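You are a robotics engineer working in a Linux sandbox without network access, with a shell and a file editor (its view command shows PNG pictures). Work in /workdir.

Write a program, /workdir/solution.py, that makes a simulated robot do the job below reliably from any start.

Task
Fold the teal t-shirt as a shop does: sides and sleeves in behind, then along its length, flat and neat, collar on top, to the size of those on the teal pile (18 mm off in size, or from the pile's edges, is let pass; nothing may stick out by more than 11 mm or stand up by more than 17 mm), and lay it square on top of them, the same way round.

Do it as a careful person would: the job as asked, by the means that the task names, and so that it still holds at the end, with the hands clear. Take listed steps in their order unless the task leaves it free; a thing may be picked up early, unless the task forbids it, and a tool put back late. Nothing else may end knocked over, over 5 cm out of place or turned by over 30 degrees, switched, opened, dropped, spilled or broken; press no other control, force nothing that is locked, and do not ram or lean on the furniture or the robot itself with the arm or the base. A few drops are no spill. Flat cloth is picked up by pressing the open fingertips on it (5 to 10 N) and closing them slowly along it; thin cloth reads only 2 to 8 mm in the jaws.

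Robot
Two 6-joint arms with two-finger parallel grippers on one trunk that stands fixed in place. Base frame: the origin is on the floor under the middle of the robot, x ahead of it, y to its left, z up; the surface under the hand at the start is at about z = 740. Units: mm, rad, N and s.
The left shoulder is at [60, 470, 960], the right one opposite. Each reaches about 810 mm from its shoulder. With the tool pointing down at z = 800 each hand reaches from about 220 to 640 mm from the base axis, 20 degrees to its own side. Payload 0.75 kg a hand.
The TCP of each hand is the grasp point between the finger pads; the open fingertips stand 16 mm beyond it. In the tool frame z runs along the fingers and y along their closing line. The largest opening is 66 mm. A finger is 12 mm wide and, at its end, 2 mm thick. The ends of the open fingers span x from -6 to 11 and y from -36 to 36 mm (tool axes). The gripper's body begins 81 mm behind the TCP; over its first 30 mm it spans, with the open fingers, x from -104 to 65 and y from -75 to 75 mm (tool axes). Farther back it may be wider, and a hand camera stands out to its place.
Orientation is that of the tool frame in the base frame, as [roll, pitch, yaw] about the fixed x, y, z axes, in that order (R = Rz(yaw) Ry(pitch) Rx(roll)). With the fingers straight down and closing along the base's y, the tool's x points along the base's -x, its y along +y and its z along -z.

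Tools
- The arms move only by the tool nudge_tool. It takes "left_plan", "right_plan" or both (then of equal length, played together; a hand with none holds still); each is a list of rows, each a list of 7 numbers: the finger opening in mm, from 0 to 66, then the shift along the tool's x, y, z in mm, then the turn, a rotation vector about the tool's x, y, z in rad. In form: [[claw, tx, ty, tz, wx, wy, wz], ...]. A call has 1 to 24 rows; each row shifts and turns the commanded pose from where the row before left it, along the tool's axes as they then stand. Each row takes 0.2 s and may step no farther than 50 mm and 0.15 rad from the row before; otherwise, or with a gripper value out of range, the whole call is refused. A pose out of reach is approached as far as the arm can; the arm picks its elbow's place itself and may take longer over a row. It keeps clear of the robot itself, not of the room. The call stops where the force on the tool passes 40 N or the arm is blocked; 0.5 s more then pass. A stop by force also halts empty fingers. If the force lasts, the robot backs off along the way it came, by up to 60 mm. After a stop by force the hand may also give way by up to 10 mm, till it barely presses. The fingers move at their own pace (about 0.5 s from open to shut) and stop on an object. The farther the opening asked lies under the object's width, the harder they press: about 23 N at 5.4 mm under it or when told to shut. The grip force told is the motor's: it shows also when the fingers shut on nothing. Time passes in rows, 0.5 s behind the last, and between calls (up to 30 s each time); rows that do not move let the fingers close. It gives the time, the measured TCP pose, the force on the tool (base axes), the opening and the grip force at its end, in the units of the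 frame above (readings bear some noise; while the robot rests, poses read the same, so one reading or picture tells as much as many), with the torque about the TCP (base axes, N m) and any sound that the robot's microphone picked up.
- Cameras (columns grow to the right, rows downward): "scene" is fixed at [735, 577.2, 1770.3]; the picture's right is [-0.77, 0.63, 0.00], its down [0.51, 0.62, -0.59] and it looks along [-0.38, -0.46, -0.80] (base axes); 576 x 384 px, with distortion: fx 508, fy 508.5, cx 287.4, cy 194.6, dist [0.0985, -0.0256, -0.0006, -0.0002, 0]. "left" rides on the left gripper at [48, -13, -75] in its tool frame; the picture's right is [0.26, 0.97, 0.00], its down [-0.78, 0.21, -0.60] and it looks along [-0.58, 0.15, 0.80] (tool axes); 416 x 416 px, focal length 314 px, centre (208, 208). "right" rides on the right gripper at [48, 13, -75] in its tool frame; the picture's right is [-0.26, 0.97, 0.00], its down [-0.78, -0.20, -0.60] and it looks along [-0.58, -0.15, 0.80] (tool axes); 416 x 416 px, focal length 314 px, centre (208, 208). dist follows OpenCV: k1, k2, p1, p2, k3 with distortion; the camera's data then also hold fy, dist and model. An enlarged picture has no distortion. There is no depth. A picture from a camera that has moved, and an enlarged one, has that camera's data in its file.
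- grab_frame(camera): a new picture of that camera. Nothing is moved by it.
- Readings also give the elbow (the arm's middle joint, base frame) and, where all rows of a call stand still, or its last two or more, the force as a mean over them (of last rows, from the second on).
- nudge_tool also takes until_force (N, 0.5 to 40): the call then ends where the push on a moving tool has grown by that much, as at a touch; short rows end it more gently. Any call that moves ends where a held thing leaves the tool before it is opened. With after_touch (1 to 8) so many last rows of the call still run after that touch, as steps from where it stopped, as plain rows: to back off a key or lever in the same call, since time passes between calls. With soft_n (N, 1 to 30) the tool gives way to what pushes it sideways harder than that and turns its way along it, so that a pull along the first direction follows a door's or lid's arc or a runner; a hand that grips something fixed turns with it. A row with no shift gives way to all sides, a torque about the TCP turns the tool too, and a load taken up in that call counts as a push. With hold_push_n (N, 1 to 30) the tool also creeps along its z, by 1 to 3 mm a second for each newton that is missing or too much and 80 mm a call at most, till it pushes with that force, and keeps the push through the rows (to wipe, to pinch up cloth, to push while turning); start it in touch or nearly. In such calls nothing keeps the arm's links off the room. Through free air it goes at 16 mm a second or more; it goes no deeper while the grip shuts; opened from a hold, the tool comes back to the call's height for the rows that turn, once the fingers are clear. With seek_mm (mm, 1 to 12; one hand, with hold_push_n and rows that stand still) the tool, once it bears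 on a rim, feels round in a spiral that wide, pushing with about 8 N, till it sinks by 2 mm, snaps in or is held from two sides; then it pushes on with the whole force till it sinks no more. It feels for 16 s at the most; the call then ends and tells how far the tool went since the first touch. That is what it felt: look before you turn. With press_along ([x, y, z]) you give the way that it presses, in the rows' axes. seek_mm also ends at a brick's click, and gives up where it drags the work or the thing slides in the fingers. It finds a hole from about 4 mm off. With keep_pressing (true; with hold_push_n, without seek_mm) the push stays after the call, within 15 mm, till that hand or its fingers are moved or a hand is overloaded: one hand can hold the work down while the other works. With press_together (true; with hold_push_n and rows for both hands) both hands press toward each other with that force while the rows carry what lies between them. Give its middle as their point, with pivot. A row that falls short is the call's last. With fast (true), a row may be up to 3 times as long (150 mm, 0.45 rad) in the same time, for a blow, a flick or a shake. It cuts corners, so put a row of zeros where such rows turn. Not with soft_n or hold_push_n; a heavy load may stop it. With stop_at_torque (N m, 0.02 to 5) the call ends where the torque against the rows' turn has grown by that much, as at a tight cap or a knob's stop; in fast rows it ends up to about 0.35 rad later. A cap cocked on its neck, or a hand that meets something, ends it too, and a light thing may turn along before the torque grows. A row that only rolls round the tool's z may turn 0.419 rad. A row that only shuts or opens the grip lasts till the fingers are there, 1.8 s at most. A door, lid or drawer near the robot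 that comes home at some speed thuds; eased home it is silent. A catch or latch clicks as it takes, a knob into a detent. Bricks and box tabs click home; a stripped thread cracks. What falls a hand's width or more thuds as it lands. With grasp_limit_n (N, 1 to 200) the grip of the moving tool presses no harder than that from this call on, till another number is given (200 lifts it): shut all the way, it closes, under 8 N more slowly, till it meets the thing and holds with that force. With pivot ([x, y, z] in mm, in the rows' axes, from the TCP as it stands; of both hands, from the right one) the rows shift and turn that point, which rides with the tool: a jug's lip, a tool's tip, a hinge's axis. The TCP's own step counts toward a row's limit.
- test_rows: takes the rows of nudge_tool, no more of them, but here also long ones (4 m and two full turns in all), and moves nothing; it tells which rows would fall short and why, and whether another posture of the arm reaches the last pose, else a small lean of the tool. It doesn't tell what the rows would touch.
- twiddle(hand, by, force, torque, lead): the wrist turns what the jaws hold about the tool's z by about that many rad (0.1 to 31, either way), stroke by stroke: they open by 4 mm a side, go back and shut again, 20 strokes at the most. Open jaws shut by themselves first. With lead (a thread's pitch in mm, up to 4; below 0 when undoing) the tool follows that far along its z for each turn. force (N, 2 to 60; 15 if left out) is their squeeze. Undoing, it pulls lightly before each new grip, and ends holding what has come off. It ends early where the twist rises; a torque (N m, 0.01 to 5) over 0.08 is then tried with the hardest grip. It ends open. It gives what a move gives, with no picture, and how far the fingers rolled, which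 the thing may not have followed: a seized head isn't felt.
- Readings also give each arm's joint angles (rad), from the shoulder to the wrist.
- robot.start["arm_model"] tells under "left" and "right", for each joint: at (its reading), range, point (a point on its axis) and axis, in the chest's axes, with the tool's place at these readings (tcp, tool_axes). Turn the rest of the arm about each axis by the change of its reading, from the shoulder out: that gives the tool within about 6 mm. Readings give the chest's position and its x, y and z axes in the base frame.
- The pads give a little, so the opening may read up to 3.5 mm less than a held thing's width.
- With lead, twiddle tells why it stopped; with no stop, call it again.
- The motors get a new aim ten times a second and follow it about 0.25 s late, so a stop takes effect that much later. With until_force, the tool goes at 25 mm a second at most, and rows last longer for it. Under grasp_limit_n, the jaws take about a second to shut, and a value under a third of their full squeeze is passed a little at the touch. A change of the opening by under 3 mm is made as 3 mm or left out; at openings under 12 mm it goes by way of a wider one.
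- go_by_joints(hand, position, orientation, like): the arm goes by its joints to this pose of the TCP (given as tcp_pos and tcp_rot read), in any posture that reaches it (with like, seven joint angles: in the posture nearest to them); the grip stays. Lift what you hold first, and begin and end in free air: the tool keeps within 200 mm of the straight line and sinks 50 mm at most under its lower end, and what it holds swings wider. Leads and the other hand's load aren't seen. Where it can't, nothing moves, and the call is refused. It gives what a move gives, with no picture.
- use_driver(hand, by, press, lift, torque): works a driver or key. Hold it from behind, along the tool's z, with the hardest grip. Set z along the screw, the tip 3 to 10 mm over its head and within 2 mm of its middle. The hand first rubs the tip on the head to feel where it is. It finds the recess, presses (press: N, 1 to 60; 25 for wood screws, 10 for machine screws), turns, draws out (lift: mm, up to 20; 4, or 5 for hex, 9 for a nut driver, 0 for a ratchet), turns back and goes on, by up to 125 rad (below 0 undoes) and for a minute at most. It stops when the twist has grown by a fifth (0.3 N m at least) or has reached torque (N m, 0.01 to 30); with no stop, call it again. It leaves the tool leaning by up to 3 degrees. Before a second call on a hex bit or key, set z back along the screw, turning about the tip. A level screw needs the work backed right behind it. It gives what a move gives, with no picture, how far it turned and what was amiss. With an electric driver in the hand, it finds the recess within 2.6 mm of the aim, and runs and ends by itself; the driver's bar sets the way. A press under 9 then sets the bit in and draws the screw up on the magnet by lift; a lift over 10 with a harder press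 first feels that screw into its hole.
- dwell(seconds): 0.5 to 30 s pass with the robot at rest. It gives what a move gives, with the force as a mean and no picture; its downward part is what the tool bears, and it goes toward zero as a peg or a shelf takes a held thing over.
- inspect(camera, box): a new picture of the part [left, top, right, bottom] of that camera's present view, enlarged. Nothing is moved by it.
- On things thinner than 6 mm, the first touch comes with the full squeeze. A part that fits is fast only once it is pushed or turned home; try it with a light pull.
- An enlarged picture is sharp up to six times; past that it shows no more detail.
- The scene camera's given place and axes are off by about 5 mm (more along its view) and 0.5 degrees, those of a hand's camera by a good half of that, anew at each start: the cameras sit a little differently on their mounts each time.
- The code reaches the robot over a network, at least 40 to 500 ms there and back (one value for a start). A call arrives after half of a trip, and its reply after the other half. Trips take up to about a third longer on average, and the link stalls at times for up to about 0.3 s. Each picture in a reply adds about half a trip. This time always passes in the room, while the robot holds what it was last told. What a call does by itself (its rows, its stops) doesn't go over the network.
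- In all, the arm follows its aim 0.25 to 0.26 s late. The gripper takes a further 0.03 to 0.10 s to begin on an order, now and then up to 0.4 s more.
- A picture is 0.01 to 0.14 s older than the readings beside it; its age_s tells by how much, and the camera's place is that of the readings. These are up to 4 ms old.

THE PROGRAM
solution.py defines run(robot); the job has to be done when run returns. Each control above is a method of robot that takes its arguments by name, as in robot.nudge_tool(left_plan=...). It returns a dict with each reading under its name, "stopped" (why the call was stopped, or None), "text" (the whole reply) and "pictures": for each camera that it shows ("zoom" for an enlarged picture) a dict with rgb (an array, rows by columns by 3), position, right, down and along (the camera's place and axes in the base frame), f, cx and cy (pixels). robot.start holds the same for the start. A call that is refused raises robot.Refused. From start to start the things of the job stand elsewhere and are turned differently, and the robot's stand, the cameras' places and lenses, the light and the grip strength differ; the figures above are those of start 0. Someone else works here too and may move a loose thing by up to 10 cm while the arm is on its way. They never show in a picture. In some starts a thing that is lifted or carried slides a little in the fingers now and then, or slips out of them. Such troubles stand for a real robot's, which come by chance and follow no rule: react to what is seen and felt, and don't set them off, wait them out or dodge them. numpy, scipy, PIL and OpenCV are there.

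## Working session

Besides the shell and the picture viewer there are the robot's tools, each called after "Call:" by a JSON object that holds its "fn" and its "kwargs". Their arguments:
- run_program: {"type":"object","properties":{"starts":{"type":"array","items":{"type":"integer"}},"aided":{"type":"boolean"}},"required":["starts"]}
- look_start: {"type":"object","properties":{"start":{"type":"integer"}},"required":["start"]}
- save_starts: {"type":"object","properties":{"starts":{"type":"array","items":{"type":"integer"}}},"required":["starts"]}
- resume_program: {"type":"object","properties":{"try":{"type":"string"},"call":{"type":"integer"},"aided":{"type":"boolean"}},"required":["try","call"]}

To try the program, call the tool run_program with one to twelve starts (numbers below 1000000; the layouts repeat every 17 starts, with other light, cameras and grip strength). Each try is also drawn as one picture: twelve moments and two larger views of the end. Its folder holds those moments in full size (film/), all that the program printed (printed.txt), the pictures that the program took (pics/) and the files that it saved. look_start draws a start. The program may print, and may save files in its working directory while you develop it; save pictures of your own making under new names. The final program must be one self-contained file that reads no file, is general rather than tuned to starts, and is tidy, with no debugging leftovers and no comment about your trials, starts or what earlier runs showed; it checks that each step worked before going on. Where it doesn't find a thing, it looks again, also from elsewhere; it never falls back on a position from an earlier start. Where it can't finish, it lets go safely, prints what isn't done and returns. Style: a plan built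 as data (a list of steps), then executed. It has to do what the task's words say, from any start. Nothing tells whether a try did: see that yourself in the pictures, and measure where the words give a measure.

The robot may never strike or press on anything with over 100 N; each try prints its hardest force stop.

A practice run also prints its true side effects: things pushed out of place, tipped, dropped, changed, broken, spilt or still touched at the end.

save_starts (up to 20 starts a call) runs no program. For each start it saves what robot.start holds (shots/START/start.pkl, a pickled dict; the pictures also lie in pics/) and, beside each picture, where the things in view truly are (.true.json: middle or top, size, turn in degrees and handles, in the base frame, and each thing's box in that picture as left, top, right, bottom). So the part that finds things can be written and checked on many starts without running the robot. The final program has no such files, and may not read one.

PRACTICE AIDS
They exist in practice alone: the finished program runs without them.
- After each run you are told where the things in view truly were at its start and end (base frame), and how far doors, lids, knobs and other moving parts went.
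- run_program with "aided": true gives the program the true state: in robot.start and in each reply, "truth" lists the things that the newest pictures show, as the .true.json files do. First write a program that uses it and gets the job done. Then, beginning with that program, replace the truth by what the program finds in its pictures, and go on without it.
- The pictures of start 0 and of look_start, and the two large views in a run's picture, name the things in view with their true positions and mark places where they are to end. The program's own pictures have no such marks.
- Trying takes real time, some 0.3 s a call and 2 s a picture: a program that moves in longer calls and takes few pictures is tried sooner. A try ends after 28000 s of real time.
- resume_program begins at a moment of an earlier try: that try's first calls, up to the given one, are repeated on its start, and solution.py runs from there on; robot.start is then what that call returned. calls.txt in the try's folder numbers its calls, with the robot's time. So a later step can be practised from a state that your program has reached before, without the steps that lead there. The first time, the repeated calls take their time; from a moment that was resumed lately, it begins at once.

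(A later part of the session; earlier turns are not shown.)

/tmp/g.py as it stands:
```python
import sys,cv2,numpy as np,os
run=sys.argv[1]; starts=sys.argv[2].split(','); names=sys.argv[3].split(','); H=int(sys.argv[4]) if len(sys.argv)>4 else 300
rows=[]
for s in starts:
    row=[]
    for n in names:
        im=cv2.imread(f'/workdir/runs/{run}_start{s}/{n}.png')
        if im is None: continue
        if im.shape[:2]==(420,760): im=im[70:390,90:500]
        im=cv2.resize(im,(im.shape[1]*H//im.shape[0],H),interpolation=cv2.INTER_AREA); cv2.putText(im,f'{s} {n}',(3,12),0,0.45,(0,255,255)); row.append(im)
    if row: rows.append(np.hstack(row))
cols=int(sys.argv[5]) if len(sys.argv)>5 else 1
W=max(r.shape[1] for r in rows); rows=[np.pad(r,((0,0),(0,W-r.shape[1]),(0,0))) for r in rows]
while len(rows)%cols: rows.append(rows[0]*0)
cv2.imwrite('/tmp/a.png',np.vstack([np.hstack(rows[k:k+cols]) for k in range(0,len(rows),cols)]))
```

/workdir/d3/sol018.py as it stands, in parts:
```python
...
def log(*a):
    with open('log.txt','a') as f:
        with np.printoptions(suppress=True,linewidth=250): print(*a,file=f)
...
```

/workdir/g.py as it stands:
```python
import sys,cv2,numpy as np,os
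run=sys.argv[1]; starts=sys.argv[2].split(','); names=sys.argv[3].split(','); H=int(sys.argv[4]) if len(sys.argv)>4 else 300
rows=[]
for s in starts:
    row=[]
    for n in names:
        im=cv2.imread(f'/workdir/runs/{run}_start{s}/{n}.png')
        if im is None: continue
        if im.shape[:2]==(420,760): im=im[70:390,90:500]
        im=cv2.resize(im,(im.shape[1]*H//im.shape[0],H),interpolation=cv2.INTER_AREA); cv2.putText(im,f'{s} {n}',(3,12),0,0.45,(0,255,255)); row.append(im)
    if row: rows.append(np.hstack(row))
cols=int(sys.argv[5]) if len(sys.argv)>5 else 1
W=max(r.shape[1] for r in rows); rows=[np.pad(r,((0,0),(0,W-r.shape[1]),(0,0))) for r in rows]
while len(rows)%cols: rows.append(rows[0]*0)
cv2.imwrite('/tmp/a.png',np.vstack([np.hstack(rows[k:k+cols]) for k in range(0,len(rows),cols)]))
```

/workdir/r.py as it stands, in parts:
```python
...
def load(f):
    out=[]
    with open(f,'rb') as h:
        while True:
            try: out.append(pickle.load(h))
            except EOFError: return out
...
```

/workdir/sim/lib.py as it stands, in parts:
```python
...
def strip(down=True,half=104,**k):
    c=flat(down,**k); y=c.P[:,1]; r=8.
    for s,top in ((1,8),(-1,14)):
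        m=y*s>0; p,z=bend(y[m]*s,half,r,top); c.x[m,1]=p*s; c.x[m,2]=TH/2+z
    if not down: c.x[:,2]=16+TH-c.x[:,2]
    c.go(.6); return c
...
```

```bash
cd /workdir; for s in 4 9; do echo "== $s"; sed -n '/STEP slide the pile within/,/^TROUBLE/p' runs/018_start$s/log.txt | grep -vE "TRUTH|view" | sed -E 's/\| l [^|]*//; s/stopped in row ([0-9]+) \(right hand\): the force.*measured one/FORCE\1/' | cut -c1-170 | head -64; done
```

```text
== 4
STEP slide the pile within reach
 t 298.7   | r [ 480. -111. 1148.] [ 0.16  0.8  -1.19] err [3. 9. 1.] F [-2.4, -1.7, -1.5] gap 66.0
 t 303.3  SHORT | r [ 419. -668. 1224.] [ 0.7  -0.48 -3.37] err [16. 10. 39.] F [1.9, -1.5, 1.6] gap 66.0
PILE [ 377.82 -667.19    0.36] [235. 211.]
PUSH [ 377.82 -667.19    0.36] [ 412.   -217.68    0.3 ] 400 cost 9 [ 412.   -217.68    0.3 ]
 t 310.1   | r [ 370. -834.  804.] [-0.22  0.37 -1.22] err [-16. -12.  25.] F [-0.2, -0.5, 0.9] gap 66.0 
 t 311.4   | r [ 380. -826.  759.] [-0.22  0.37 -1.21] err [-21. -15.  23.] F [0.2, 0.4, 0.7] gap 66.0
 t 313.6   | r [ 369. -690.  758.] [-0.23  0.38 -1.23] err [-23. -16.  12.] F [2.2, -2.8, 1.1] gap 66.0
 t 315.7   | r [ 376. -584.  763.] [-0.21  0.37 -1.25] err [-24. -23.  10.] F [2.3, -5.4, 6.1] gap 66.0
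 t 317.7   | r [ 387. -475.  763.] [-0.18  0.37 -1.27] err [-21. -30.   9.] F [-0.6, -9.4, 16.7] gap 66.0
 t 319.8 FORCE6 SHORT | r [ 395. -376.  761.] [-0.18  0.38 -1.3 ] err [-15.   8.   6.] F [0.2, -0.8, 0.7] gap 66.0
 t 321.6   | r [ 400. -405.  894.] [-0.2   0.38 -1.3 ] err [-6.  4. -7.] F [0.4, 0.5, -1.1] gap 66.0
 t 324.4   | r [ 427. -202. 1179.] [ 0.71  0.51 -2.26] err [-7. -0. -5.] F [-1.4, -1.3, -1.2] gap 66.0
PILE [ 321.01 -242.19    0.82] [220. 219.]
  SLAB [314.0, -252.0, 771.0] -36.0
  SLAB [314.0, -260.0, 750.0] -41.0
 t 326.9   | r [ 340. -222. 1183.] [ 0.68  0.58 -2.16] err [-1.  2. -1.] F [2.1, 1.4, 0.4] gap 66.0
PILE [ 314.97 -255.58    0.94] [236. 213.]
  SLAB [314.0, -252.0, 771.0] -36.0
  SLAB [314.0, -260.0, 750.0] -41.0
PUSH [ 314.97 -255.58    0.94] [ 412.   -217.68    0.3 ] 96 cost 56 [ 356.  -360.    -0.5]
 t 332.8   | r [ 236. -105.  809.] [ 0.38 -0.27 -0.63] err [-2.  5. 31.] F [-0.6, -0.6, 5.4] gap 66.0 
 t 333.8  SHORT | r [ 236. -105.  809.] [ 0.38 -0.27 -0.63] err [-4.  7. 54.] F [-0.6, 1.5, 6.1] gap 66.0
 t 334.9  SHORT | r [ 236. -105.  809.] [ 0.38 -0.27 -0.63] err [-5. 10. 77.] F [-0.6, 0.1, 5.3] gap 65.9
 t 338.5  SHORT | r [ 473. -288.  814.] [-0.22 -0.4  -2.06] err [-7.  7. 74.] F [-2.6, -0.9, 1.0] gap 66.0
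 t 339.4  SHORT | r [ 474. -287.  807.] [-0.22 -0.4  -2.06] err [-9.  9. 75.] F [-3.7, -1.6, 0.3] gap 66.0
 t 341.5  SHORT | r [ 494. -260.  933.] [-0.24 -0.41 -2.08] err [-6.  6. 62.] F [-0.5, -0.5, -1.4] gap 66.0
 t 344.7  SHORT | r [ 375. -340. 1258.] [ 0.83  0.31 -2.52] err [-7. 10. 73.] F [1.7, 0.7, 3.1] gap 66.0
PILE [ 320.5  -256.5    -0.79] [205. 240.]
 t 347.1   | r [ 333. -233. 1198.] [ 0.7   0.56 -2.2 ] err [-8.  6. 14.] F [-0.2, -0.5, 0.5] gap 66.0
PILE [ 314.45 -255.93   -0.63] [214. 238.]
  SLAB [314.0, -252.0, 771.0] -36.0
  SLAB [314.0, -260.0, 750.0] -41.0
PUSH [ 314.45 -255.93   -0.63] [ 412.   -217.68    0.3 ] 109 cost 31 [ 332.  -440.    -0.2]
 t 354.1   | r [ 345. -102.  967.] [-0.13 -0.24  0.48] err [-4.  5.  5.] F [-1.9, -4.0, -0.8] gap 66.0 
 t 356.5   | r [341. -87. 787.] [-0.26 -0.37  0.94] err [-3.  7.  9.] F [0.6, 0.3, 0.2] gap 66.0 
 t 357.5   | r [342. -92. 762.] [-0.25 -0.37  0.94] err [-5.  9.  9.] F [-0.2, 0.5, 0.8] gap 66.0
 t 359.7   | r [ 292. -208.  756.] [-0.18 -0.43  1.16] err [-6.  8.  1.] F [1.6, 3.1, -1.6] gap 66.0
 t 361.9   | r [ 284. -301.  768.] [-0.08 -0.45  1.37] err [-5. 12.  7.] F [0.6, 3.4, 1.6] gap 66.0
 t 362.9   | r [ 284. -302.  768.] [-0.07 -0.43  1.38] err [-6. 18. 13.] F [-1.9, 7.1, 14.2] gap 66.0
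 t 364.7   | r [ 291. -282.  896.] [-0.1  -0.46  1.37] err [-6.  4.  2.] F [1.4, 0.4, -1.8] gap 66.0
 t 370.4   | r [ 330. -377. 1089.] [ 0.54 -0.09 -1.38] err [-8.  9.  2.] F [0.6, -0.2, -1.5] gap 66.0
 t 373.6   | r [ 351. -426. 1185.] [ 0.87  0.1  -2.76] err [-8. 10.  1.] F [0.1, 0.8, -1.1] gap 66.0
PILE [ 309.6  -452.8    -0.46] [238. 233.]
  SLAB [320.0, -459.0, 771.0] -28.0
  SLAB [298.0, -443.0, 750.0] -22.0
PUSH [ 309.6  -452.8    -0.46] [ 412.   -217.68    0.3 ] 228 cost 24 [ 332.  -420.    -0.2]
 t 380.5   | r [ 277. -558.  993.] [0.37 0.34 0.23] err [-5. 10. 10.] F [0.5, 1.3, 1.6] gap 66.0 
 t 383.5   | r [ 261. -588.  791.] [0.21 0.41 1.11] err [-3.  8. 12.] F [0.3, -0.3, 0.9] gap 66.0 
 t 384.5   | r [ 261. -587.  776.] [0.21 0.41 1.11] err [-7. 17. 27.] F [0.1, 0.5, 1.1] gap 66.0
 t 386.3 FORCE4  | r [ 310. -550.  771.] [0.12 0.45 1.29] err [-25.   3.  29.] F [0.8, -0.7, -1.4] gap 66.0
 t 388.1   | r [ 299. -580.  905.] [0.11 0.46 1.29] err [-4.  4. -6.] F [-0.4, -0.6, -0.8] gap 66.0
 t 393.8   | r [ 341. -459. 1108.] [ 0.67  0.23 -1.71] err [-3. -2. -8.] F [0.6, -0.8, -1.4] gap 66.0
 t 396.2   | r [ 354. -415. 1178.] [ 0.86  0.15 -2.7 ] err [-5. -1. -7.] F [-0.6, -0.3, -0.7] gap 66.0
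PILE [ 324.59 -421.38   -0.29] [234. 235.]
  SLAB [335.0, -422.0, 771.0] -17.0
  SLAB [316.0, -421.0, 750.0] -13.0
PUSH [ 324.59 -421.38   -0.29] [ 412.   -217.68    0.3 ] 196 cost 16 [ 412.   -217.68    0.3 ]
 t 403.0   | r [ 280. -530.  991.] [0.33 0.36 0.28] err [-1. -0.  2.] F [0.6, -0.1, 1.1] gap 66.0 
 t 406.2   | r [ 260. -560.  781.] [0.14 0.43 1.28] err [ 1. -4.  2.] F [-1.1, -0.7, 0.7] gap 66.0 
 t 407.2   | r [ 260. -560.  778.] [0.14 0.43 1.27] err [ 2. -8. 19.] F [0.3, -1.0, 1.8] gap 66.0
 t 408.8 FORCE5 SHORT | r [ 271. -536.  770.] [0.14 0.42 1.28] err [10.  2. 16.] F [0.0, -0.3, -0.4] gap 66.0
 t 410.6   | r [ 279. -566.  905.] [0.13 0.43 1.28] err [-3.  4. -5.] F [-0.1, -0.1, -1.2] gap 66.0
 t 416.2   | r [ 407. -258. 1137.] [ 0.63  0.49 -1.75] err [-5. -3. -8.] F [-1.5, -1.5, -0.2] gap 66.0
== 9
STEP slide the pile within reach
 t 304.3   | r [ 471. -126. 1143.] [ 0.22  0.88 -1.18] err [-6. -6. -5.] F [-3.1, -1.1, -0.9] gap 66.0
 t 308.3   | r [ 537. -532. 1171.] [ 0.86 -0.08 -3.01] err [  2.  -5. -14.] F [3.2, -0.7, 1.6] gap 66.0
PILE [ 508.06 -527.26   -0.08] [236. 208.]
  SLAB [509.0, -528.0, 771.0] -95.0
  SLAB [518.0, -530.0, 750.0] -97.0
PUSH [ 508.06 -527.26   -0.08] [ 412.   -213.68    0.3 ] 297 cost 5 [ 412.   -213.68    0.3 ]
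 t 315.3   | r [ 526. -635.  998.] [ 0.31  0.3  -0.02] err [ -2.   0. -12.] F [-3.9, 2.7, -0.7] gap 66.0 
 t 319.4   | r [ 523. -675.  771.] [0.03 0.48 1.48] err [-2.  2. -8.] F [0.9, 0.0, 0.5] gap 66.0 
 t 320.4   | r [ 521. -674.  760.] [0.02 0.49 1.48] err [-7.  5. -9.] F [-7.0, 3.3, 3.6] gap 65.3
 t 322.3   | r [ 529. -550.  760.] [-0.02  0.48  1.6 ] err [  0. -10.  -8.] F [3.9, -4.1, 2.8] gap 65.8
 t 324.1   | r [ 506. -421.  761.] [-0.09  0.47  1.74] err [-1.  0. -6.] F [4.0, -1.6, 0.3] gap 66.0
 t 325.8   | r [ 475. -319.  762.] [-0.15  0.45  1.88] err [-2.  1. -4.] F [3.6, 0.1, -1.8] gap 66.0
 t 326.9   | r [ 475. -319.  762.] [-0.15  0.45  1.87] err [-3.  1. -3.] F [1.3, -0.4, -1.0] gap 66.0
 t 328.7   | r [ 485. -356.  895.] [-0.16  0.46  1.88] err [ -4.  -2. -11.] F [-0.5, 0.3, -2.7] gap 66.0
 t 334.3   | r [ 449. -249. 1098.] [ 0.46  0.5  -1.13] err [  1.  -9. -10.] F [0.2, -0.4, -1.5] gap 66.0
 t 337.0   | r [ 438. -208. 1174.] [ 0.7   0.52 -2.26] err [  4. -10. -11.] F [0.7, -0.8, -1.4] gap 66.0
PILE [ 428.26 -216.67    0.37] [233. 208.]
  SLAB [429.0, -217.0, 771.0] -70.0
  SLAB [439.0, -212.0, 750.0] -70.0
PUSH [ 428.26 -216.67    0.37] [ 412.   -213.68    0.3 ] 14 cost 14 [ 440.  -260.     0.4]
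 t 342.7   | r [383. -72. 788.] [ 0.16 -0.4  -1.2 ] err [1. 4. 9.] F [1.1, 0.4, 0.6] gap 66.0 
 t 343.8   | r [382. -76. 761.] [ 0.16 -0.4  -1.19] err [1. 4. 9.] F [0.8, 1.5, 1.8] gap 66.0
 t 345.4   | r [ 397. -148.  756.] [ 0.17 -0.4  -1.17] err [-2.  1.  2.] F [1.6, 3.6, 2.6] gap 66.0
 t 346.5   | r [ 396. -150.  757.] [ 0.16 -0.41 -1.16] err [-6. -2. -3.] F [-1.2, -0.7, -0.9] gap 66.0
 t 348.3   | r [ 387. -123.  891.] [ 0.15 -0.42 -1.17] err [-1. -7. -9.] F [-0.3, -0.5, -1.9] gap 66.0
 t 352.0   | r [ 465. -251. 1177.] [ 0.75  0.43 -2.38] err [ 1. -4. -7.] F [-0.9, 0.1, -0.9] gap 66.0
PILE [ 442.69 -251.08    0.33] [233. 208.]
  SLAB [443.0, -251.0, 771.0] -72.0
  SLAB [454.0, -246.0, 750.0] -71.0
PUSH [ 442.69 -251.08    0.33] [ 412.   -213.68    0.3 ] 43 cost 4 [ 412.   -213.68    0.3 ]
 t 359.0   | r [ 508. -349.  999.] [0.11 0.45 0.63] err [-2. -0. -3.] F [-4.0, -0.4, -0.8] gap 66.0 
 t 362.7   | r [ 528. -380.  782.] [-0.14  0.45  1.89] err [ 2. -1.  3.] F [0.8, -0.6, 0.7] gap 66.0 
 t 363.8   | r [ 525. -378.  762.] [-0.14  0.45  1.89] err [2. 1. 4.] F [1.5, 1.0, 1.2] gap 66.0
 t 365.4   | r [ 486. -326.  757.] [-0.13  0.45  1.86] err [ 5. -8. -1.] F [4.1, -1.8, 1.3] gap 66.0
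 t 366.4   | r [ 478. -311.  758.] [-0.15  0.45  1.87] err [ 0. -1. -4.] F [3.3, 0.6, -2.8] gap 66.0
 t 368.3   | r [ 486. -342.  893.] [-0.17  0.45  1.88] err [ -2.   1. -10.] F [-0.7, -0.4, -1.4] gap 66.0
 t 374.0   | r [ 450. -245. 1098.] [ 0.46  0.5  -1.14] err [ 2. -8. -9.] F [-0.7, 0.0, -2.0] gap 66.0
 t 376.6   | r [ 438. -207. 1177.] [ 0.7   0.52 -2.26] err [ 4. -9. -7.] F [-0.5, -0.9, -1.3] gap 66.0
PILE [ 427.2  -204.6     0.32] [232. 214.]
  SLAB [429.0, -208.0, 771.0] -72.0
  SLAB [440.0, -201.0, 750.0] -72.0
PUSH [ 427.2  -204.6     0.32] [ 412.   -213.68    0.3 ] 14 cost 15 [ 440.  -260.     0.4]
 t 382.4   | r [386. -62. 785.] [ 0.15 -0.41 -1.24] err [2. 1. 7.] F [-0.4, -0.5, 0.9] gap 66.0 
 t 383.4   | r [385. -63. 764.] [ 0.14 -0.41 -1.24] err [ 3.  2. 10.] F [0.5, -0.1, 1.0] gap 66.0
 t 385.1   | r [ 393. -141.  757.] [ 0.18 -0.39 -1.16] err [-3.  8.  2.] F [1.5, 4.2, 2.9] gap 66.0
 t 386.1   | r [ 395. -151.  757.] [ 0.18 -0.4  -1.16] err [-4.  5. -2.] F [1.5, 3.0, -1.3] gap 66.0
 t 388.0   | r [ 388. -131.  893.] [ 0.16 -0.43 -1.17] err [ 2. -7. -6.] F [-0.2, -0.5, -1.3] gap 66.0
 t 391.7   | r [ 464. -254. 1175.] [ 0.76  0.43 -2.38] err [ 1. -8. -9.] F [-0.4, -0.6, -1.6] gap 66.0
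PILE [ 445.26 -212.35    0.22] [251. 288.]
  SLAB [444.0, -254.0, 771.0] -72.0
  SLAB [455.0, -249.0, 750.0] -72.0
 t 394.1   | r [ 469. -209. 1186.] [ 0.74  0.5  -2.31] err [  1. -12.   1.] F [-1.2, -1.6, -1.4] gap 66.0
PILE [ 445.38 -206.32    0.22] [253. 300.]
  SLAB [444.0, -254.0, 771.0] -72.0
  SLAB [455.0, -249.0, 750.0] -72.0
PUSH [ 445.38 -206.32    0.22] [ 412.   -213.68    0.3 ] 28 cost 16 [ 452.  -280.     0.5]
 t 399.6   | r [412. -62. 781.] [ 0.09 -0.43 -1.34] err [-0.  1.  2.] F [-3.9, -5.7, 0.3] gap 66.0 
 t 400.7   | r [414. -59. 766.] [ 0.11 -0.41 -1.35] err [1. 4. 7.] F [1.0, 2.6, 1.1] gap 66.0
 t 402.3   | r [ 393. -168.  761.] [ 0.22 -0.37 -1.07] err [ 0. 10.  4.] F [1.9, 4.7, 3.7] gap 65.8
 t 403.4   | r [ 393. -176.  761.] [ 0.22 -0.37 -1.06] err [-0. 10.  3.] F [1.0, 4.4, 2.9] gap 65.8
 t 405.3   | r [ 379. -159.  893.] [ 0.2  -0.41 -1.07] err [ 3. -4. -5.] F [0.0, 0.8, -1.8] gap 66.0
 t 409.2   | r [ 478. -272. 1175.] [ 0.77  0.39 -2.43] err [ 2. -4. -9.] F [-0.3, 0.6, -1.8] gap 66.0
PILE [ 441.8  -263.85    0.33] [236. 254.]
```

```bash
cd /workdir; cat > errs.py <<'E'
import sys,re
for l in open(f'/workdir/runs/{sys.argv[1]}/log.txt'):
    if l.startswith(('STEP','TAKE','PAIR','PUSH','PILE','  SLAB','   pinch','   RECL','TROUBLE')):
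        if len(sys.argv)<3 or ON: print(l.rstrip()[:110])
    m=re.match(r' t ([\d.]+) (.*?)\|',l); 
    if m:
        t=float(m[1]); ON=len(sys.argv)<3 or float(sys.argv[2])<=t<=float(sys.argv[3])
        if ON: print(t,m[2].strip()[:14],*[re.sub(r'\s+',' ',p.replace('.]',']').replace('. ',' ').replace('[ ','[').replace(',','').replace('gap ','g').replace('err ','e')).strip() for p in l.split('|')[1:]])
    elif 'ON' not in globals(): ON=False
E
sed -i '1a ON=False' errs.py; python3 errs.py 018_start0 148 196; python3 errs.py 018_start5 190 225
```

```text
149.0  l [334 206 1163] [-0.01 -0.82 1.18] e[-4 1 1] F [-2.5 0.3 -1.9] g66.0 r [331 -177 1160] [-0.01 0.83 -1.19] e[-4 -4 -2] F [-1.8 0.5 -1.4] g66.0
149.8  l [337 207 1175] [-0.01 -0.85 1.3 ] e[-3 1 2] F [-3.0 1.2 -1.8] g66.0 r [334 -179 1173] [-0.01 0.86 -1.3 ] e[-6 -4 -1] F [-3.0 -0.6 -1.2] g66.0
151.6  l [470 205 1150] [0.21 -0.87 1.17] e[-7 -1 3] F [-2.5 0.3 -1.5] g66.0 r [471 -180 1148] [0.22 0.88 -1.17] e[-5 -5 1] F [-2.4 -0.3 -1.2] g66.0
STEP tuck in the first side and sleeve
TAKE left [258. -62.] -0.08 0 [257.73 -61.6  756.     0.    -0.    -0.08]
TAKE right [681. -96.] -0.08 6 [ 663.58 -100.17  750.56    0.79    0.31    0.37]
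157.0  l [259 -57 778] [0.01 0 -0.08] e[2 2 4] F [-0.1 -0.8 0.5] g40.0 r [656 -109 771] [0.78 0.3 0.36] e[1 -6 3] F [-1.8 -3.3 2.4] g40.0
164.4  l [259 -61 761] [0.02 -0.01 -0.08] e[5 -0 5] F [1.4 -1.0 10.1] g5.7 r [668 -94 762] [0.81 0.32 0.36] e[12 4 12] F [-2.3 -1.9 10.0] g4.2
   pinch miss left [1.8 0.6 4.7] gap 5.7
   pinch miss right [ 4.7  6.6 12.1] gap 4.2
PAIR [469.5 -75.1] 420.9 3.074
170.0  l [612 372 1125] [0.4 -0.08 -1.46] e[-5 -2 4] F [-3.9 0.1 -3.7] g4.9 r [658 -55 1103] [0.9 0.64 -1.47] e[ 5 2 -10] F [-5.8 -3.3 -2.4] g2.6
171.1  l [612 372 1125] [0.4 -0.08 -1.46] e[-5 -2 4] F [-3.7 0.4 -2.1] g4.9 r [658 -55 1103] [0.9 0.64 -1.47] e[ 5 2 -10] F [-5.7 -4.3 -2.1] g2.6
175.2  l [335 342 793] [0.37 0.02 -1.46] e[4 -2 3] F [-0.1 -1.0 0.1] g4.9 r [377 -72 772] [0.39 -0.37 -1.47] e[ 5 -1 -17] F [2.5 4.0 -2.0] g2.3
176.6  l [285 338 771] [0.36 0.03 -1.47] e[4 -1 6] F [-0.4 -0.5 0.7] g4.9 r [341 -76 762] [0.41 -0.36 -1.48] e[18 1 -2] F [2.7 2.9 6.9] g2.6
177.5  l [285 338 770] [0.36 0.03 -1.47] e[8 -3 11] F [-0.1 -0.4 0.8] g4.9 r [324 -77 762] [0.41 -0.36 -1.48] e[18 1 -4] F [3.0 2.4 6.8] g2.6
178.3  l [283 339 770] [0.36 0.03 -1.46] e[21 -1 11] F [0.2 0.5 0.0] g14.8 r [323 -77 761] [0.41 -0.36 -1.48] e[31 2 -4] F [5.1 4.1 5.4] g14.0
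179.8  l [276 343 893] [0.35 0.04 -1.47] e[13 5 4] F [0.2 -0.5 -1.9] g43.9 r [310 -82 876] [0.38 -0.39 -1.48] e[18 -3 -20] F [0.2 -0.6 -0.6] g44.2
185.3  l [347 323 1167] [0.01 -0.83 1.19] e[10 5 5] F [-2.1 0.1 -1.7] g65.8 r [351 -62 1145] [0 0.79 -1.32] e[14 3 -17] F [0.3 0.9 -0.2] g66.0
186.1  l [349 320 1179] [-0.01 -0.86 1.29] e[9 4 5] F [-1.9 -0.3 -1.9] g65.8 r [354 -63 1159] [-0.01 0.84 -1.32] e[15 1 -15] F [-0.8 0.7 -1.6] g66.0
187.8  l [486 320 1155] [0.22 -0.88 1.17] e[9 3 8] F [-2.8 -0.9 -1.4] g65.8 r [487 -66 1143] [0.22 0.87 -1.17] e[10 -1 -4] F [-4.2 -2.1 -2.2] g66.0
STEP tuck in the second side and sleeve
TAKE left [465. 358.] -1.46 0 [464.61 358.42 756.     0.    -0.    -1.46]
TAKE right [510. -71.] 1.68 0 [510.53 -72.68 755.92  -0.01   0.1    1.68]
194.4  l [478 359 844] [0.01 -0.01 -1.46] e[17 -0 13] F [0.0 0.8 1.0] g39.8 r [522 -76 830] [-0.02 0.1 1.67] e[14 -1 -1] F [-6.1 -4.6 0.9] g40.0
195.5  l [479 358 789] [0.01 -0.02 -1.46] e[18 -1 15] F [0.4 0.3 1.3] g39.8 r [533 -66 809] [0.04 0.14 1.67] e[25 10 36] F [-7.9 -7.5 4.3] g40.0
190.6  l [470 358 783] [-0 -0.01 -1.45] e[13 -3 9] F [0.3 0.1 1.7] g40.1 r [525 -68 774] [-0.01 0.14 1.69] e[17 2 1] F [0.1 -0.2 1.1] g40.1
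198.6  l [458 359 761] [0.01 -0.02 -1.45] e[14 -5 11] F [0.0 0.0 9.4] g2.6 r [509 -70 757] [-0.01 0.15 1.68] e[19 3 -2] F [-2.8 -4.8 6.9] g4.1
   pinch miss left [-1.9 -1.8  4.8] gap 2.6
   pinch miss right [-0.8 -2.   0.8] gap 4.1
PAIR [483.9 145.7] 428.6 1.69
201.0  l [338 343 900] [0 -0.03 -1.45] e[14 -2 2] F [2.3 -0.8 -1.3] g2.6 r [388 -85 888] [-0.02 0.13 1.69] e[12 2 -10] F [3.4 3.7 -0.9] g4.1
203.9  l [457 353 770] [-0 -0.03 -1.46] e[7 -6 4] F [-1.9 0.6 0.2] g2.9 r [510 -67 765] [-0.01 0.14 1.69] e[8 5 -1] F [-5.0 -4.1 0.5] g4.1
204.7  l [455 357 766] [0 -0.03 -1.46] e[11 -8 5] F [1.8 -0.9 0.9] g2.6 r [505 -71 757] [-0.01 0.14 1.69] e[10 5 -9] F [5.6 4.8 1.7] g4.1
206.1  l [475 361 766] [-0 -0.03 -1.46] e[7 -7 4] F [-3.0 1.5 0.4] g43.9 r [527 -69 765] [-0.01 0.15 1.69] e[9 5 -2] F [-5.3 -3.6 0.6] g44.4
207.3 SHORT l [475 362 854] [-0.02 -0.02 -1.46] e[7 -6 23] F [0.6 0.3 -1.6] g43.7 r [520 -65 843] [-0.01 0.12 1.68] e[6 2 4] F [-0.3 -0.1 -0.7] g44.4
208.3 SHORT l [474 363 884] [-0.02 -0.02 -1.46] e[6 -5 23] F [0.4 -0.3 -0.5] g43.7 r [520 -66 853] [-0.01 0.12 1.67] e[ 6 1 -16] F [0.2 0.4 -1.6] g44.4
209.1  l [475 363 915] [-0.02 -0.02 -1.46] e[7 -5 23] F [-0.3 0.5 -1.5] g43.7 r [526 -71 884] [0.01 0.16 1.69] e[ 7 3 -13] F [3.9 3.8 -0.8] g44.4
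214.7  l [490 316 1171] [0.2 -0.88 1.17] e[13 -0 24] F [0.8 -0.4 -1.0] g65.8 r [488 -59 1132] [0.21 0.85 -1.16] e[11 5 -16] F [2.8 1.7 0.0] g66.0
216.5  l [350 317 1192] [-0.01 -0.87 1.3 ] e[10 1 18] F [2.8 -0.4 1.2] g65.8 r [354 -63 1172] [0.01 0.85 -1.31] e[14 2 -1] F [2.1 2.2 1.5] g66.0
STEP fold it on the table
STEP slide the pile within reach
221.7  l [369 329 1073] [0.35 -0.18 -0.42] e[9 -1 13] F [1.2 -0.9 0.5] g65.8 r [353 -64 1172] [0 0.85 -1.31] e[9 1 -2] F [2.1 2.3 1.5] g66.0
```

```bash
cd /workdir; python3 errs.py 018_start11 250 345;
```

```text
254.8  r [421 -294 1100] [0.5 0.47 -1.22] e[-1 0 -6] F [1.0 0.3 -1.4] g66.0
257.1  r [420 -249 1177] [0.73 0.47 -2.34] e[2 -1 -7] F [0.1 -0.9 -1.1] g66.0
PILE [ 388.06 -274.62    0.26] [232. 209.]
  SLAB [390.0, -275.0, 771.0] -76.0
STEP fold the shirt along its length onto the pile
TAKE left [442. 137.] -3.04 0 [451.03 141.13 756.63  -0.61  -0.26  -2.74]
TAKE right [353. 128.] 0.1 0 [344.15 124.08 756.63   0.61   0.26   0.4 ]
262.9  l [500 147 914] [-0.49 -0.35 -2.73] e[9 1 8] F [-1.0 0.3 0.3] g47.5 r [307 121 911] [0.61 0.26 0.4 ] e[2 1 4] F [-0.9 -5.4 -0.9] g47.9
264.3  l [462 145 783] [-0.6 -0.27 -2.73] e[10 0 9] F [1.2 -0.3 0.9] g47.5 r [342 124 782] [0.61 0.26 0.4 ] e[3 4 8] F [-1.4 -3.6 0.8] g47.9
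271.7  l [455 145 762] [-0.59 -0.29 -2.73] e[14 0 11] F [5.8 -1.4 11.0] g4.3 r [345 127 762] [0.63 0.28 0.4 ] e[8 12 10] F [0.0 -2.3 9.8] g7.3
   pinch miss left [4.6 3.2 5. ] gap 4.3
   pinch miss right [0.7 3.4 5.8] gap 7.3
273.0  l [461 146 777] [-0.61 -0.26 -2.73] e[6 0 2] F [-1.8 0.5 1.0] g48.2
280.8  l [459 144 762] [-0.6 -0.28 -2.74] e[11 -1 4] F [2.5 0.5 9.9] g7.6
   pinch miss left [5.3 2.3 5. ] gap 7.6
PAIR [402.1 135.7] 96.7 0.087
283.4  l [458 144 1001] [-0.44 -0.25 -3.06] e[ 6 0 -13] F [-1.2 -0.4 -2.4] g6.9 r [351 132 989] [0.6 0.36 0.09] e[ 2 6 -23] F [1.6 6.9 0.4] g6.3
287.5  l [497 -178 1029] [0.58 -1.28 -1.34] e[6 2 -7] F [-4.2 2.7 0.9] g6.9 r [521 -293 1020] [-0.34 1.37 1.79] e[-1 4 -16] F [-4.1 0.3 0.4] g4.0
288.4  l [494 -178 1021] [0.55 -1.23 -1.33] e[10 1 -22] F [0.4 0.6 -0.8] g6.9 r [526 -299 1029] [-0.34 1.35 1.79] e[ 2 4 -23] F [-0.2 0.3 -1.8] g4.0
291.8  l [301 -228 836] [0.27 -0.76 -1.33] e[11 4 -5] F [-1.8 7.3 -0.1] g6.9 r [332 -340 832] [-0.14 0.83 1.83] e[4 11 -9] F [1.1 -0.4 1.4] g4.0
292.9  l [269 -241 817] [0.23 -0.81 -1.33] e[14 3 4] F [1.9 -1.1 2.7] g7.3 r [298 -355 811] [-0.19 0.84 1.82] e[7 12 -7] F [3.3 0.1 3.1] g4.0
293.8  l [267 -242 811] [0.23 -0.82 -1.33] e[16 2 6] F [1.7 -3.1 4.2] g7.3 r [296 -356 809] [-0.18 0.85 1.82] e[8 12 -7] F [3.1 1.6 5.6] g4.0
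295.2  l [255 -244 808] [0.24 -0.81 -1.32] e[23 5 3] F [2.6 0.0 3.9] g43.9 r [272 -361 805] [-0.2 0.85 1.81] e[ 4 12 -10] F [2.9 -0.3 0.2] g44.2
296.5  l [239 -246 907] [0.21 -0.81 -1.33] e[ 7 3 -28] F [-0.3 0.1 -1.8] g43.6 r [264 -366 930] [-0.21 0.84 1.81] e[-3 7 -16] F [0.3 -0.3 -2.2] g43.9
301.1  l [383 -13 1080] [0.22 -0.33 -1 ] e[3 1 -0] F [-3.1 5.1 -2.9] g43.6 r [377 -532 1055] [0.36 -0.04 -0.2 ] e[-3 2 -25] F [-0.3 -0.8 -1.8] g43.9
305.5  r [411 -262 1168] [0.75 0.46 -2.35] e[-0 -2 -16] F [-1.5 -1.6 -2.1] g66.0
PILE [ 380.4  -280.9     0.29] [248. 229.]
  SLAB [390.0, -275.0, 771.0] -76.0
STEP slide the pile back
PUSH [ 388.06 -274.62    0.26] [ 447.88 -385.75   -0.44] 112 cost 13 [ 447.88 -385.75   -0.44]
310.5  r [332 -124 782] [0.12 -0.41 -1.31] e[2 13 3] F [0.4 -0.2 0.1] g66.0 l [364 331 1055] [0.36 -0.18 -0.43] e[4 1 -5] F [1.3 -1.3 0.9] g43.6
311.3  r [330 -137 760] [0.12 -0.41 -1.31] e[2 12 2] F [-0.1 1.1 1.4] g66.0
314.6  r [479 -264 759] [-0.18 -0.38 -1.99] e[0 12 -1] F [-2.3 -1.4 4.8] g66.0
315.4  r [480 -265 759] [-0.18 -0.39 -2 ] e[0 15 -3] F [3.0 4.3 6.5] g65.7
316.9  r [493 -247 882] [-0.23 -0.4 -2.01] e[-2 2 -20] F [-0.2 -0.9 -1.0] g66.0
319.9  r [476 -376 1173] [0.85 0.2 -2.68] e[ 1 3 -11] F [2.1 1.4 1.4] g66.0
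PILE [ 387.5  -348.95   -0.46] [250. 228.]
  SLAB [398.0, -349.0, 771.0] -117.0
  SLAB [403.0, -349.0, 750.0] -119.0
321.2  r [415 -338 1177] [0.83 0.32 -2.54] e[2 1 -7] F [1.9 0.4 1.5] g66.0
PILE [ 386.35 -349.73   -0.45] [247. 227.]
  SLAB [398.0, -349.0, 771.0] -117.0
PUSH [ 386.35 -349.73   -0.45] [ 447.88 -385.75   -0.44] 57 cost 18 [ 440. -260.   -0.]
327.3  r [334 -461 964] [0.31 0.41 0.49] e[1 7 -5] F [1.1 1.2 1.2] g66.0 l [363 332 1055] [0.36 -0.18 -0.43] e[3 2 -5] F [1.6 0.1 0.5] g43.6
329.8  r [326 -474 773] [0.21 0.43 1.12] e[4 9 -6] F [0.8 -0.5 0.4] g66.0 l [363 332 1055] [0.36 -0.18 -0.43] e[3 3 -5] F [1.2 -0.2 0.1] g43.6
330.5  r [322 -479 761] [0.2 0.44 1.12] e[3 13 -6] F [0.2 0.3 1.5] g66.0
332.8  r [434 -382 760] [0 0.47 1.56] e[-4 6 -5] F [-2.4 -0.6 1.4] g66.0
333.5  r [439 -380 761] [-0 0.47 1.56] e[-4 5 -5] F [-3.6 -1.5 1.6] g66.0
335.1  r [438 -412 891] [-0.03 0.48 1.57] e[-5 9 -15] F [-0.3 1.0 -1.7] g66.0
340.6  r [458 -286 1105] [0.58 0.44 -1.5 ] e[-0 -0 -16] F [1.1 -1.3 -1.7] g66.0
342.6  r [464 -249 1171] [0.76 0.43 -2.39] e[ 0 -2 -13] F [0.3 -0.4 -2.0] g66.0
PILE [ 417.5  -270.7     0.04] [249. 226.]
  SLAB [427.0, -268.0, 771.0] -89.0
PUSH [ 417.5  -270.7     0.04] [ 447.88 -385.75   -0.44] 101 cost 5 [ 447.88 -385.75   -0.44]
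```

```bash
cd /workdir; ls runs/018_start0; grep -n "" runs/018_start0/calls.txt | sed -n '80,88p' | cut -c1-700; cat runs/018_start5/calls.txt | cut -c1-200 | sed -n '98,106p'; grep -rhoE "text.{0,600}" runs/00[1-4]*/printed.txt runs/00[1-4]*/log.txt 2>/dev/null | head -3; grep -rlE "fell short|falls short|out of reach" runs/*/printed.txt runs/*/log.txt | head; python3 -c "
import pickle;s=pickle.load(open('shots/0/start.pkl','rb'));print(s.keys());print(s['text'][:1500])"
```

```text
calls.txt
f0.png
film
film.png
log.txt
m0.png
m2.png
m4.png
m5.png
pics
printed.txt
solution.py
views.pkl
80:80 177.5 s nudge_tool
81:81 178.3 s nudge_tool
82:82 179.8 s nudge_tool
83:83 185.3 s nudge_tool
84:84 186.1 s nudge_tool
85:85 186.2 s grab_frame
86:86 186.4 s grab_frame
87:87 187.8 s nudge_tool
88:88 187.9 s grab_frame
98 208.3 s nudge_tool
99 209.1 s nudge_tool
100 214.7 s nudge_tool
101 214.8 s grab_frame
102 215.0 s grab_frame
103 216.5 s nudge_tool
104 216.6 s grab_frame
105 216.8 s grab_frame
106 217.1 s grab_frame
text', 'taken', 'truth', 'pictures'])
text': 'left hand would fall short: row 1, 2 (row 1: joint 5 at its end (1 is at the shoulder); short by 302.0 mm and 0.0 rad; no clear posture reaches the last pose from here)', 'left hand would fall short': 'row 1, 2 (row 1: joint 5 at its end (1 is at the shoulder); short by 302.0 mm and 0.0 rad; no clear posture reaches the last pose from here)', 'truth': [{'name': 'teal t-shirt', 'centre': [481.0, 137.0, 766.0], 'corners': [[354.0, 152.0, 745.0], [438.0, 10.0, 769.0], [601.0, 127.0, 743.0], [524.0, 280.0, 748.0]], 'top_z': 820.0, 'own_corners': [[422.0, 136.0, 746.0], [464.0, 170.0, 742.0], [
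runs/009_start4/printed.txt
runs/012_start5/printed.txt
runs/013_start15/printed.txt
runs/014_start1/printed.txt
runs/014_start11/printed.txt
runs/014_start13/printed.txt
runs/014_start4/printed.txt
runs/014_start6/printed.txt
runs/014_start9/printed.txt
runs/015_start0/printed.txt
dict_keys(['stopped', 'text', 'time_s', 'left_tcp_pos', 'left_tcp_rot', 'left_ft_force', 'left_wrist_torque', 'left_finger_gap', 'left_gripper_force', 'left_joint angles', 'left_elbow', 'right_tcp_pos', 'right_tcp_rot', 'right_ft_force', 'right_wrist_torque', 'right_finger_gap', 'right_gripper_force', 'right_joint angles', 'right_elbow', 'chest position', 'chest axes', 'pictures', 'arm_model'])
time_s: 0.0
left_tcp_pos: [389.5, 320.1, 1025.5]
left_tcp_rot: [3.131, -0.019, 3.14]
left_ft_force: [0.8, 0.1, 1.0]
left_wrist_torque: [-0.01, 0.01, -0.03]
left_finger_gap: 66.0
left_gripper_force: 0.0
left_joint angles: [0.428, 0.028, 0.0, 1.653, 0.0, 1.482, 0.424]
left_elbow: [122.1, 441.7, 1258.1]
right_tcp_pos: [349.0, -44.3, 991.6]
right_tcp_rot: [-3.124, -0.014, -3.133]
right_ft_force: [1.4, 0.4, 0.2]
right_wrist_torque: [-0.01, 0.01, 0.0]
right_finger_gap: 66.0
right_gripper_force: 0.1
right_joint angles: [0.974, 0.604, 0.0, 0.906, 0.002, 1.655, 0.965]
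right_elbow: [182.7, -289.0, 1173.0]
chest position: [0.2, -0.0, 960.0]
chest axes: [[1.0, 0.0004, 0.0], [-0.0004, 1.0, 0.0], [0.0, 0.0, 1.0]]
```

```bash
cd /workdir; grep -rhE "out of reach, approached" runs/0*/printed.txt runs/0*/log.txt | sed -E 's/.*(left|right)_elbow: \[[^]]*\] \/ ((left|right) hand out)/\2/' | cut -c1-420 | head -14
```

```text
left hand out of reach, approached as far as the arm can: row 2 (row 2: joint 2 at its end (1 is at the shoulder); s
left hand out of reach, approached as far as the arm can: row 1 (row 1: joint 2 at its end (1 is at the shoulde
left hand out of reach, approached as far as the arm can: row 1 (row 1: joint 2 at its end (1 is at the should
left hand out of reach, approached as far as the arm can: row 1 (row 1: joint 2 at its end (1 is at the shoulder);
left hand out of reach, approached as far as the arm can: row 16 (row 16: the arm is stretched; short by 4.0 mm
left hand out of reach, approached as far as the arm can: row 7 (row 7: joint 2 at its end (1 is at the shoulder)
left hand out of reach, approached as far as the arm can: row 1 (row 1: joint 2 at its end (1 is at the shoulder)
left hand out of reach, approached as far as the arm can: row 1 (row 1: joint 2 at its end (1 is at the shoulder)
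```

```bash
cd /workdir; for r in 009 010 011 012 013 014 015 016 017; do d=$(ls -d runs/${r}_* | head -1); echo $r $(ls -d runs/${r}_* | sed 's/.*start//' | tr '\n' ' ') : $(ls $d | grep png | sed 's/.png//' | tr '\n' ' '); done; ls d2 dev; head -30 sim/lib.py | cut -c1-220
```

```text
009 0 13 4 7 9 : film m0 m1 m2 m3 m4
010 0 : film m4 m5
011 13 : film m4
012 0 1 11 13 15 16 2 4 5 6 7 9 : f0 f1 film m0 m1 m2 m3 m4 m5
013 0 1 11 13 15 16 3 4 5 6 7 9 : f0 f0a f1 f1a film g0 g1 h0 h1 m0 m1 m2 m4 m5
014 0 1 11 13 15 16 3 4 5 6 7 9 : f0 f1 film g0 h0 m0 m1 m2 m4 m5 p0
015 0 1 11 13 15 16 2 4 5 6 7 9 : f0 f1 film m0 m1 m2 m4 m5
016 0 : film k0 k1
017 0 1 13 15 16 2 3 4 6 7 8 9 : f0 f0z f1 f2 film g0 g0z g1 g1z k0 k1 k2 m0 m1 m2 m4 m5 p0 pf0 pf1
d2:
a_kin.py
b_arms.py
c_view.py
d_shape.py
dev.py
e10.py
e11.py
e12.py
e13.py
e5.py
e6.py
e7.py
e8.py
e9.py
f_help.py
g_pile.py
h_steps.py
sol017.py
x.py
z_resume.py

dev:
e1.py
e2.py
e3.py
e4.py
kin.py
lib.py
lib0.py
vis.py
from cl import *
A=np.array
def bend(t,at,r,top):
    """t along the sheet; returns (position, height) of a fold with its nose at 'at'"""
    e=t-(at-r); a=np.clip(e/r,0,np.pi); rest=np.maximum(e-np.pi*r,0)
    return np.where(e<0,t,at-r+r*np.sin(a)-rest),np.where(e<0,0,r*(1-np.cos(a))+(top-2*r)*np.clip(rest/30,0,1))
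def flat(down=True,**k):
    c=Cloth(**k)
    if down: c.x[:,0]=684-c.P[:,0]
    else: c.x[:,0]+=225
    return c
def strip(down=True,half=104,**k):
    c=flat(down,**k); y=c.P[:,1]; r=8.
    for s,top in ((1,8),(-1,14)):
        m=y*s>0; p,z=bend(y[m]*s,half,r,top); c.x[m,1]=p*s; c.x[m,2]=TH/2+z
    if not down: c.x[:,2]=16+TH-c.x[:,2]
    c.go(.6); return c
def stats(c,name=''):
    x=c.x; lo,hi=x.min(0),x.max(0); a,b=np.percentile(x[:,:2],[4,96],axis=0)
    return f'{name} L{hi[0]-lo[0]:.0f} W{hi[1]-lo[1]:.0f} z{hi[2]:.0f}'
def flip(c,below=62,y=82,w=36,layers=1,high=70,roll=np.pi,lean=.85,chest=243,speed=170,snap=False,x0=205,low=22,gone=.45,l2=1.):
    xs=x0+below; R=lambda s,f:frame(s*(-1.57+roll*min(f/gone,1)),(-.2+.65*f,-s*(lean+(l2-lean)*f)))
    for h,s in S.items(): c.grab(h,[xs,s*y],R(s,0),w,layers,np.abs(c.P[:,1])<92 if below<36 else None)
    c.go(.3); D=2*(chest-below)-28; ways=[]
    for f,z in ((.03,.45),(.12,.8),(.25,.97),(.45,1),(.65,.95),(.85,.65),(1,0)):
        ways.append({h:(A([xs+D*f,s*y,low+(high-low)*z]),R(s,f)) for h,s in S.items()})
    c.path(ways[:4],speed)
    if snap: c.snap('mid',30,130,scale=.6)
    c.path(ways[4:],speed); c.go(.2); c.drop()
def over(c,src,dst,high,w=32,roll=np.pi,lean=.75,low=14,speed=190,layers=1,gone=.6,prof=((.05,.45),(.2,.85),(.45,1),(.7,.85),(.9,.45),(1,0)),close=0.,order=None):
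```

```bash
cd /workdir; python3 g.py 013 0,1,4,7 f0,f1,g0,g1,h0,h1 200 2>/dev/null; cp /tmp/a.png /tmp/b.png;  python3 g.py 014 0,3,5,7 f1,g0,h0 200 2>/dev/null; cp /tmp/a.png /tmp/c.png; python3 g.py 017 0,1,2,3,4,6,7,8,9,13,15,16 f1,g0,g1 200 3 2>/dev/null; python3 - <<'E'
import cv2,numpy as np
a,b,c=[cv2.imread(f'/tmp/{k}.png') for k in 'abc']
top=np.hstack([b,c]); W=max(top.shape[1],a.shape[1])
cv2.imwrite('/tmp/a.png',np.vstack([np.pad(k,((0,0),(0,W-k.shape[1]),(0,0))) for k in (top,a)]))
E
for s in 0 1 2 3 4 6 7 8 9 13 15 16; do grep -m1 layout runs/017_start$s/log.txt | cut -c1-330; done
```

```text
layout 0 {'sleeves': 450, 'hw': 32.0, 'hd': 17, 'X': 230, 'Y': -10, 'lroll': 0, 'ltilt': 0.3, 'ss': 348, 'sw': 34.0, 'W': 108, 'ret': 0, 'shigh': 135, 'sroll': 0, 'slean': 0.0, 'htries': 2, 'Wh': 106, 'hk': 2.0, 'hs': 62, 'below': 27, 'cy': 60, 'cw': 30.0, 'clean': 0.8, 'croll': 3.1, 'chigh': 120, 'clow': 38, 'over': 3, 'tk': 'n
layout 1 {'sleeves': 450, 'hw': 32.0, 'hd': 17, 'X': 230, 'Y': -10, 'lroll': 1.4, 'ltilt': 0.4, 'ss': 348, 'sw': 34.0, 'W': 108, 'ret': 0, 'shigh': 110, 'sroll': 2.6, 'slean': 0.45, 'htries': 2, 'Wh': 106, 'hk': 1.5, 'hs': 62, 'below': 27, 'cy': 60, 'cw': 30.0, 'clean': 0.8, 'croll': 2.2, 'chigh': 120, 'clow': 38, 'over': 3, 'tk
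layout 2 {'sleeves': 450, 'hw': 32.0, 'hd': 17, 'X': 230, 'Y': -10, 'lroll': 2.1, 'ltilt': 0.35, 'ss': 348, 'sw': 34.0, 'W': 104, 'ret': 0, 'shigh': 135, 'sroll': 0, 'slean': 0.0, 'htries': 2, 'Wh': 106, 'hk': 2.0, 'hs': 62, 'below': 27, 'cy': 60, 'cw': 30.0, 'clean': 0.6, 'croll': 3.1, 'chigh': 120, 'clow': 38, 'over': 3, 'tk':
layout 3 {'sleeves': 450, 'hw': 32.0, 'hd': 17, 'X': 230, 'Y': -10, 'lroll': 0, 'ltilt': 0.3, 'ss': 348, 'sw': 34.0, 'W': 104, 'ret': 0, 'shigh': 110, 'sroll': 2.6, 'slean': 0.45, 'htries': 2, 'Wh': 106, 'hk': 1.5, 'hs': 62, 'below': 22, 'cy': 60, 'cw': 30.0, 'clean': 0.6, 'croll': 1.4, 'chigh': 120, 'clow': 38, 'over': 3, 'tk':
layout 4 {'sleeves': 450, 'hw': 32.0, 'hd': 17, 'X': 230, 'Y': -10, 'lroll': 1.4, 'ltilt': 0.4, 'ss': 348, 'sw': 34.0, 'W': 108, 'ret': 0, 'shigh': 135, 'sroll': 0, 'slean': 0.0, 'htries': 2, 'Wh': 106, 'hk': 2.0, 'hs': 62, 'below': 22, 'cy': 60, 'cw': 30.0, 'clean': 0.8, 'croll': 3.1, 'chigh': 150, 'clow': 38, 'over': 3, 'tk': 
layout 6 {'sleeves': 450, 'hw': 32.0, 'hd': 17, 'X': 230, 'Y': -10, 'lroll': 2.1, 'ltilt': 0.35, 'ss': 348, 'sw': 34.0, 'W': 108, 'ret': 0, 'shigh': 110, 'sroll': 2.6, 'slean': 0.45, 'htries': 2, 'Wh': 106, 'hk': 1.5, 'hs': 62, 'below': 22, 'cy': 60, 'cw': 30.0, 'clean': 0.8, 'croll': 2.2, 'chigh': 150, 'clow': 38, 'over': 3, 't
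layout 7 {'sleeves': 450, 'hw': 32.0, 'hd': 17, 'X': 230, 'Y': -10, 'lroll': 0, 'ltilt': 0.3, 'ss': 348, 'sw': 34.0, 'W': 104, 'ret': 20, 'shigh': 135, 'sroll': 0, 'slean': 0.0, 'htries': 2, 'Wh': 106, 'hk': 2.0, 'hs': 62, 'below': 27, 'cy': 60, 'cw': 30.0, 'clean': 0.6, 'croll': 3.1, 'chigh': 150, 'clow': 38, 'over': 3, 'tk': '
layout 8 {'sleeves': 450, 'hw': 32.0, 'hd': 17, 'X': 230, 'Y': -10, 'lroll': 2.1, 'ltilt': 0.35, 'ss': 348, 'sw': 34.0, 'W': 108, 'ret': 20, 'shigh': 135, 'sroll': 0, 'slean': 0.0, 'htries': 2, 'Wh': 106, 'hk': 2.0, 'hs': 62, 'below': 27, 'cy': 60, 'cw': 30.0, 'clean': 0.8, 'croll': 3.1, 'chigh': 120, 'clow': 38, 'over': 3, 'tk'
layout 9 {'sleeves': 450, 'hw': 32.0, 'hd': 17, 'X': 230, 'Y': -10, 'lroll': 1.4, 'ltilt': 0.4, 'ss': 348, 'sw': 34.0, 'W': 104, 'ret': 20, 'shigh': 110, 'sroll': 2.6, 'slean': 0.45, 'htries': 2, 'Wh': 106, 'hk': 1.5, 'hs': 62, 'below': 27, 'cy': 60, 'cw': 30.0, 'clean': 0.6, 'croll': 1.4, 'chigh': 150, 'clow': 38, 'over': 3, 't
layout 13 {'sleeves': 450, 'hw': 32.0, 'hd': 17, 'X': 230, 'Y': -10, 'lroll': 0, 'ltilt': 0.3, 'ss': 348, 'sw': 34.0, 'W': 108, 'ret': 20, 'shigh': 110, 'sroll': 2.6, 'slean': 0.45, 'htries': 2, 'Wh': 106, 'hk': 1.5, 'hs': 62, 'below': 22, 'cy': 60, 'cw': 30.0, 'clean': 0.8, 'croll': 2.2, 'chigh': 120, 'clow': 38, 'over': 3, 'tk
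layout 15 {'sleeves': 450, 'hw': 32.0, 'hd': 17, 'X': 230, 'Y': -10, 'lroll': 1.4, 'ltilt': 0.4, 'ss': 348, 'sw': 34.0, 'W': 104, 'ret': 20, 'shigh': 135, 'sroll': 0, 'slean': 0.0, 'htries': 2, 'Wh': 106, 'hk': 2.0, 'hs': 62, 'below': 22, 'cy': 60, 'cw': 30.0, 'clean': 0.6, 'croll': 3.1, 'chigh': 120, 'clow': 38, 'over': 3, 'tk'
layout 16 {'sleeves': 450, 'hw': 32.0, 'hd': 17, 'X': 230, 'Y': -10, 'lroll': 2.1, 'ltilt': 0.35, 'ss': 348, 'sw': 34.0, 'W': 104, 'ret': 20, 'shigh': 110, 'sroll': 2.6, 'slean': 0.45, 'htries': 2, 'Wh': 106, 'hk': 1.5, 'hs': 62, 'below': 22, 'cy': 60, 'cw': 30.0, 'clean': 0.6, 'croll': 1.4, 'chigh': 120, 'clow': 38, 'over': 3, Traceback (most recent call last):
  File "<stdin>", line 3, in <module>
    return _nx.concatenate(arrs, 1, dtype=dtype, casting=casting)
           ~~~~~~~~~~~~~~~^^^^^^^^^^^^^^^^^^^^^^^^^^^^^^^^^^^^^^^
ValueError: all the input array dimensions except for the concatenation axis must match exactly, but along dimension 0, the array at index 0 has size 800 and the array at index 1 has size 600
```

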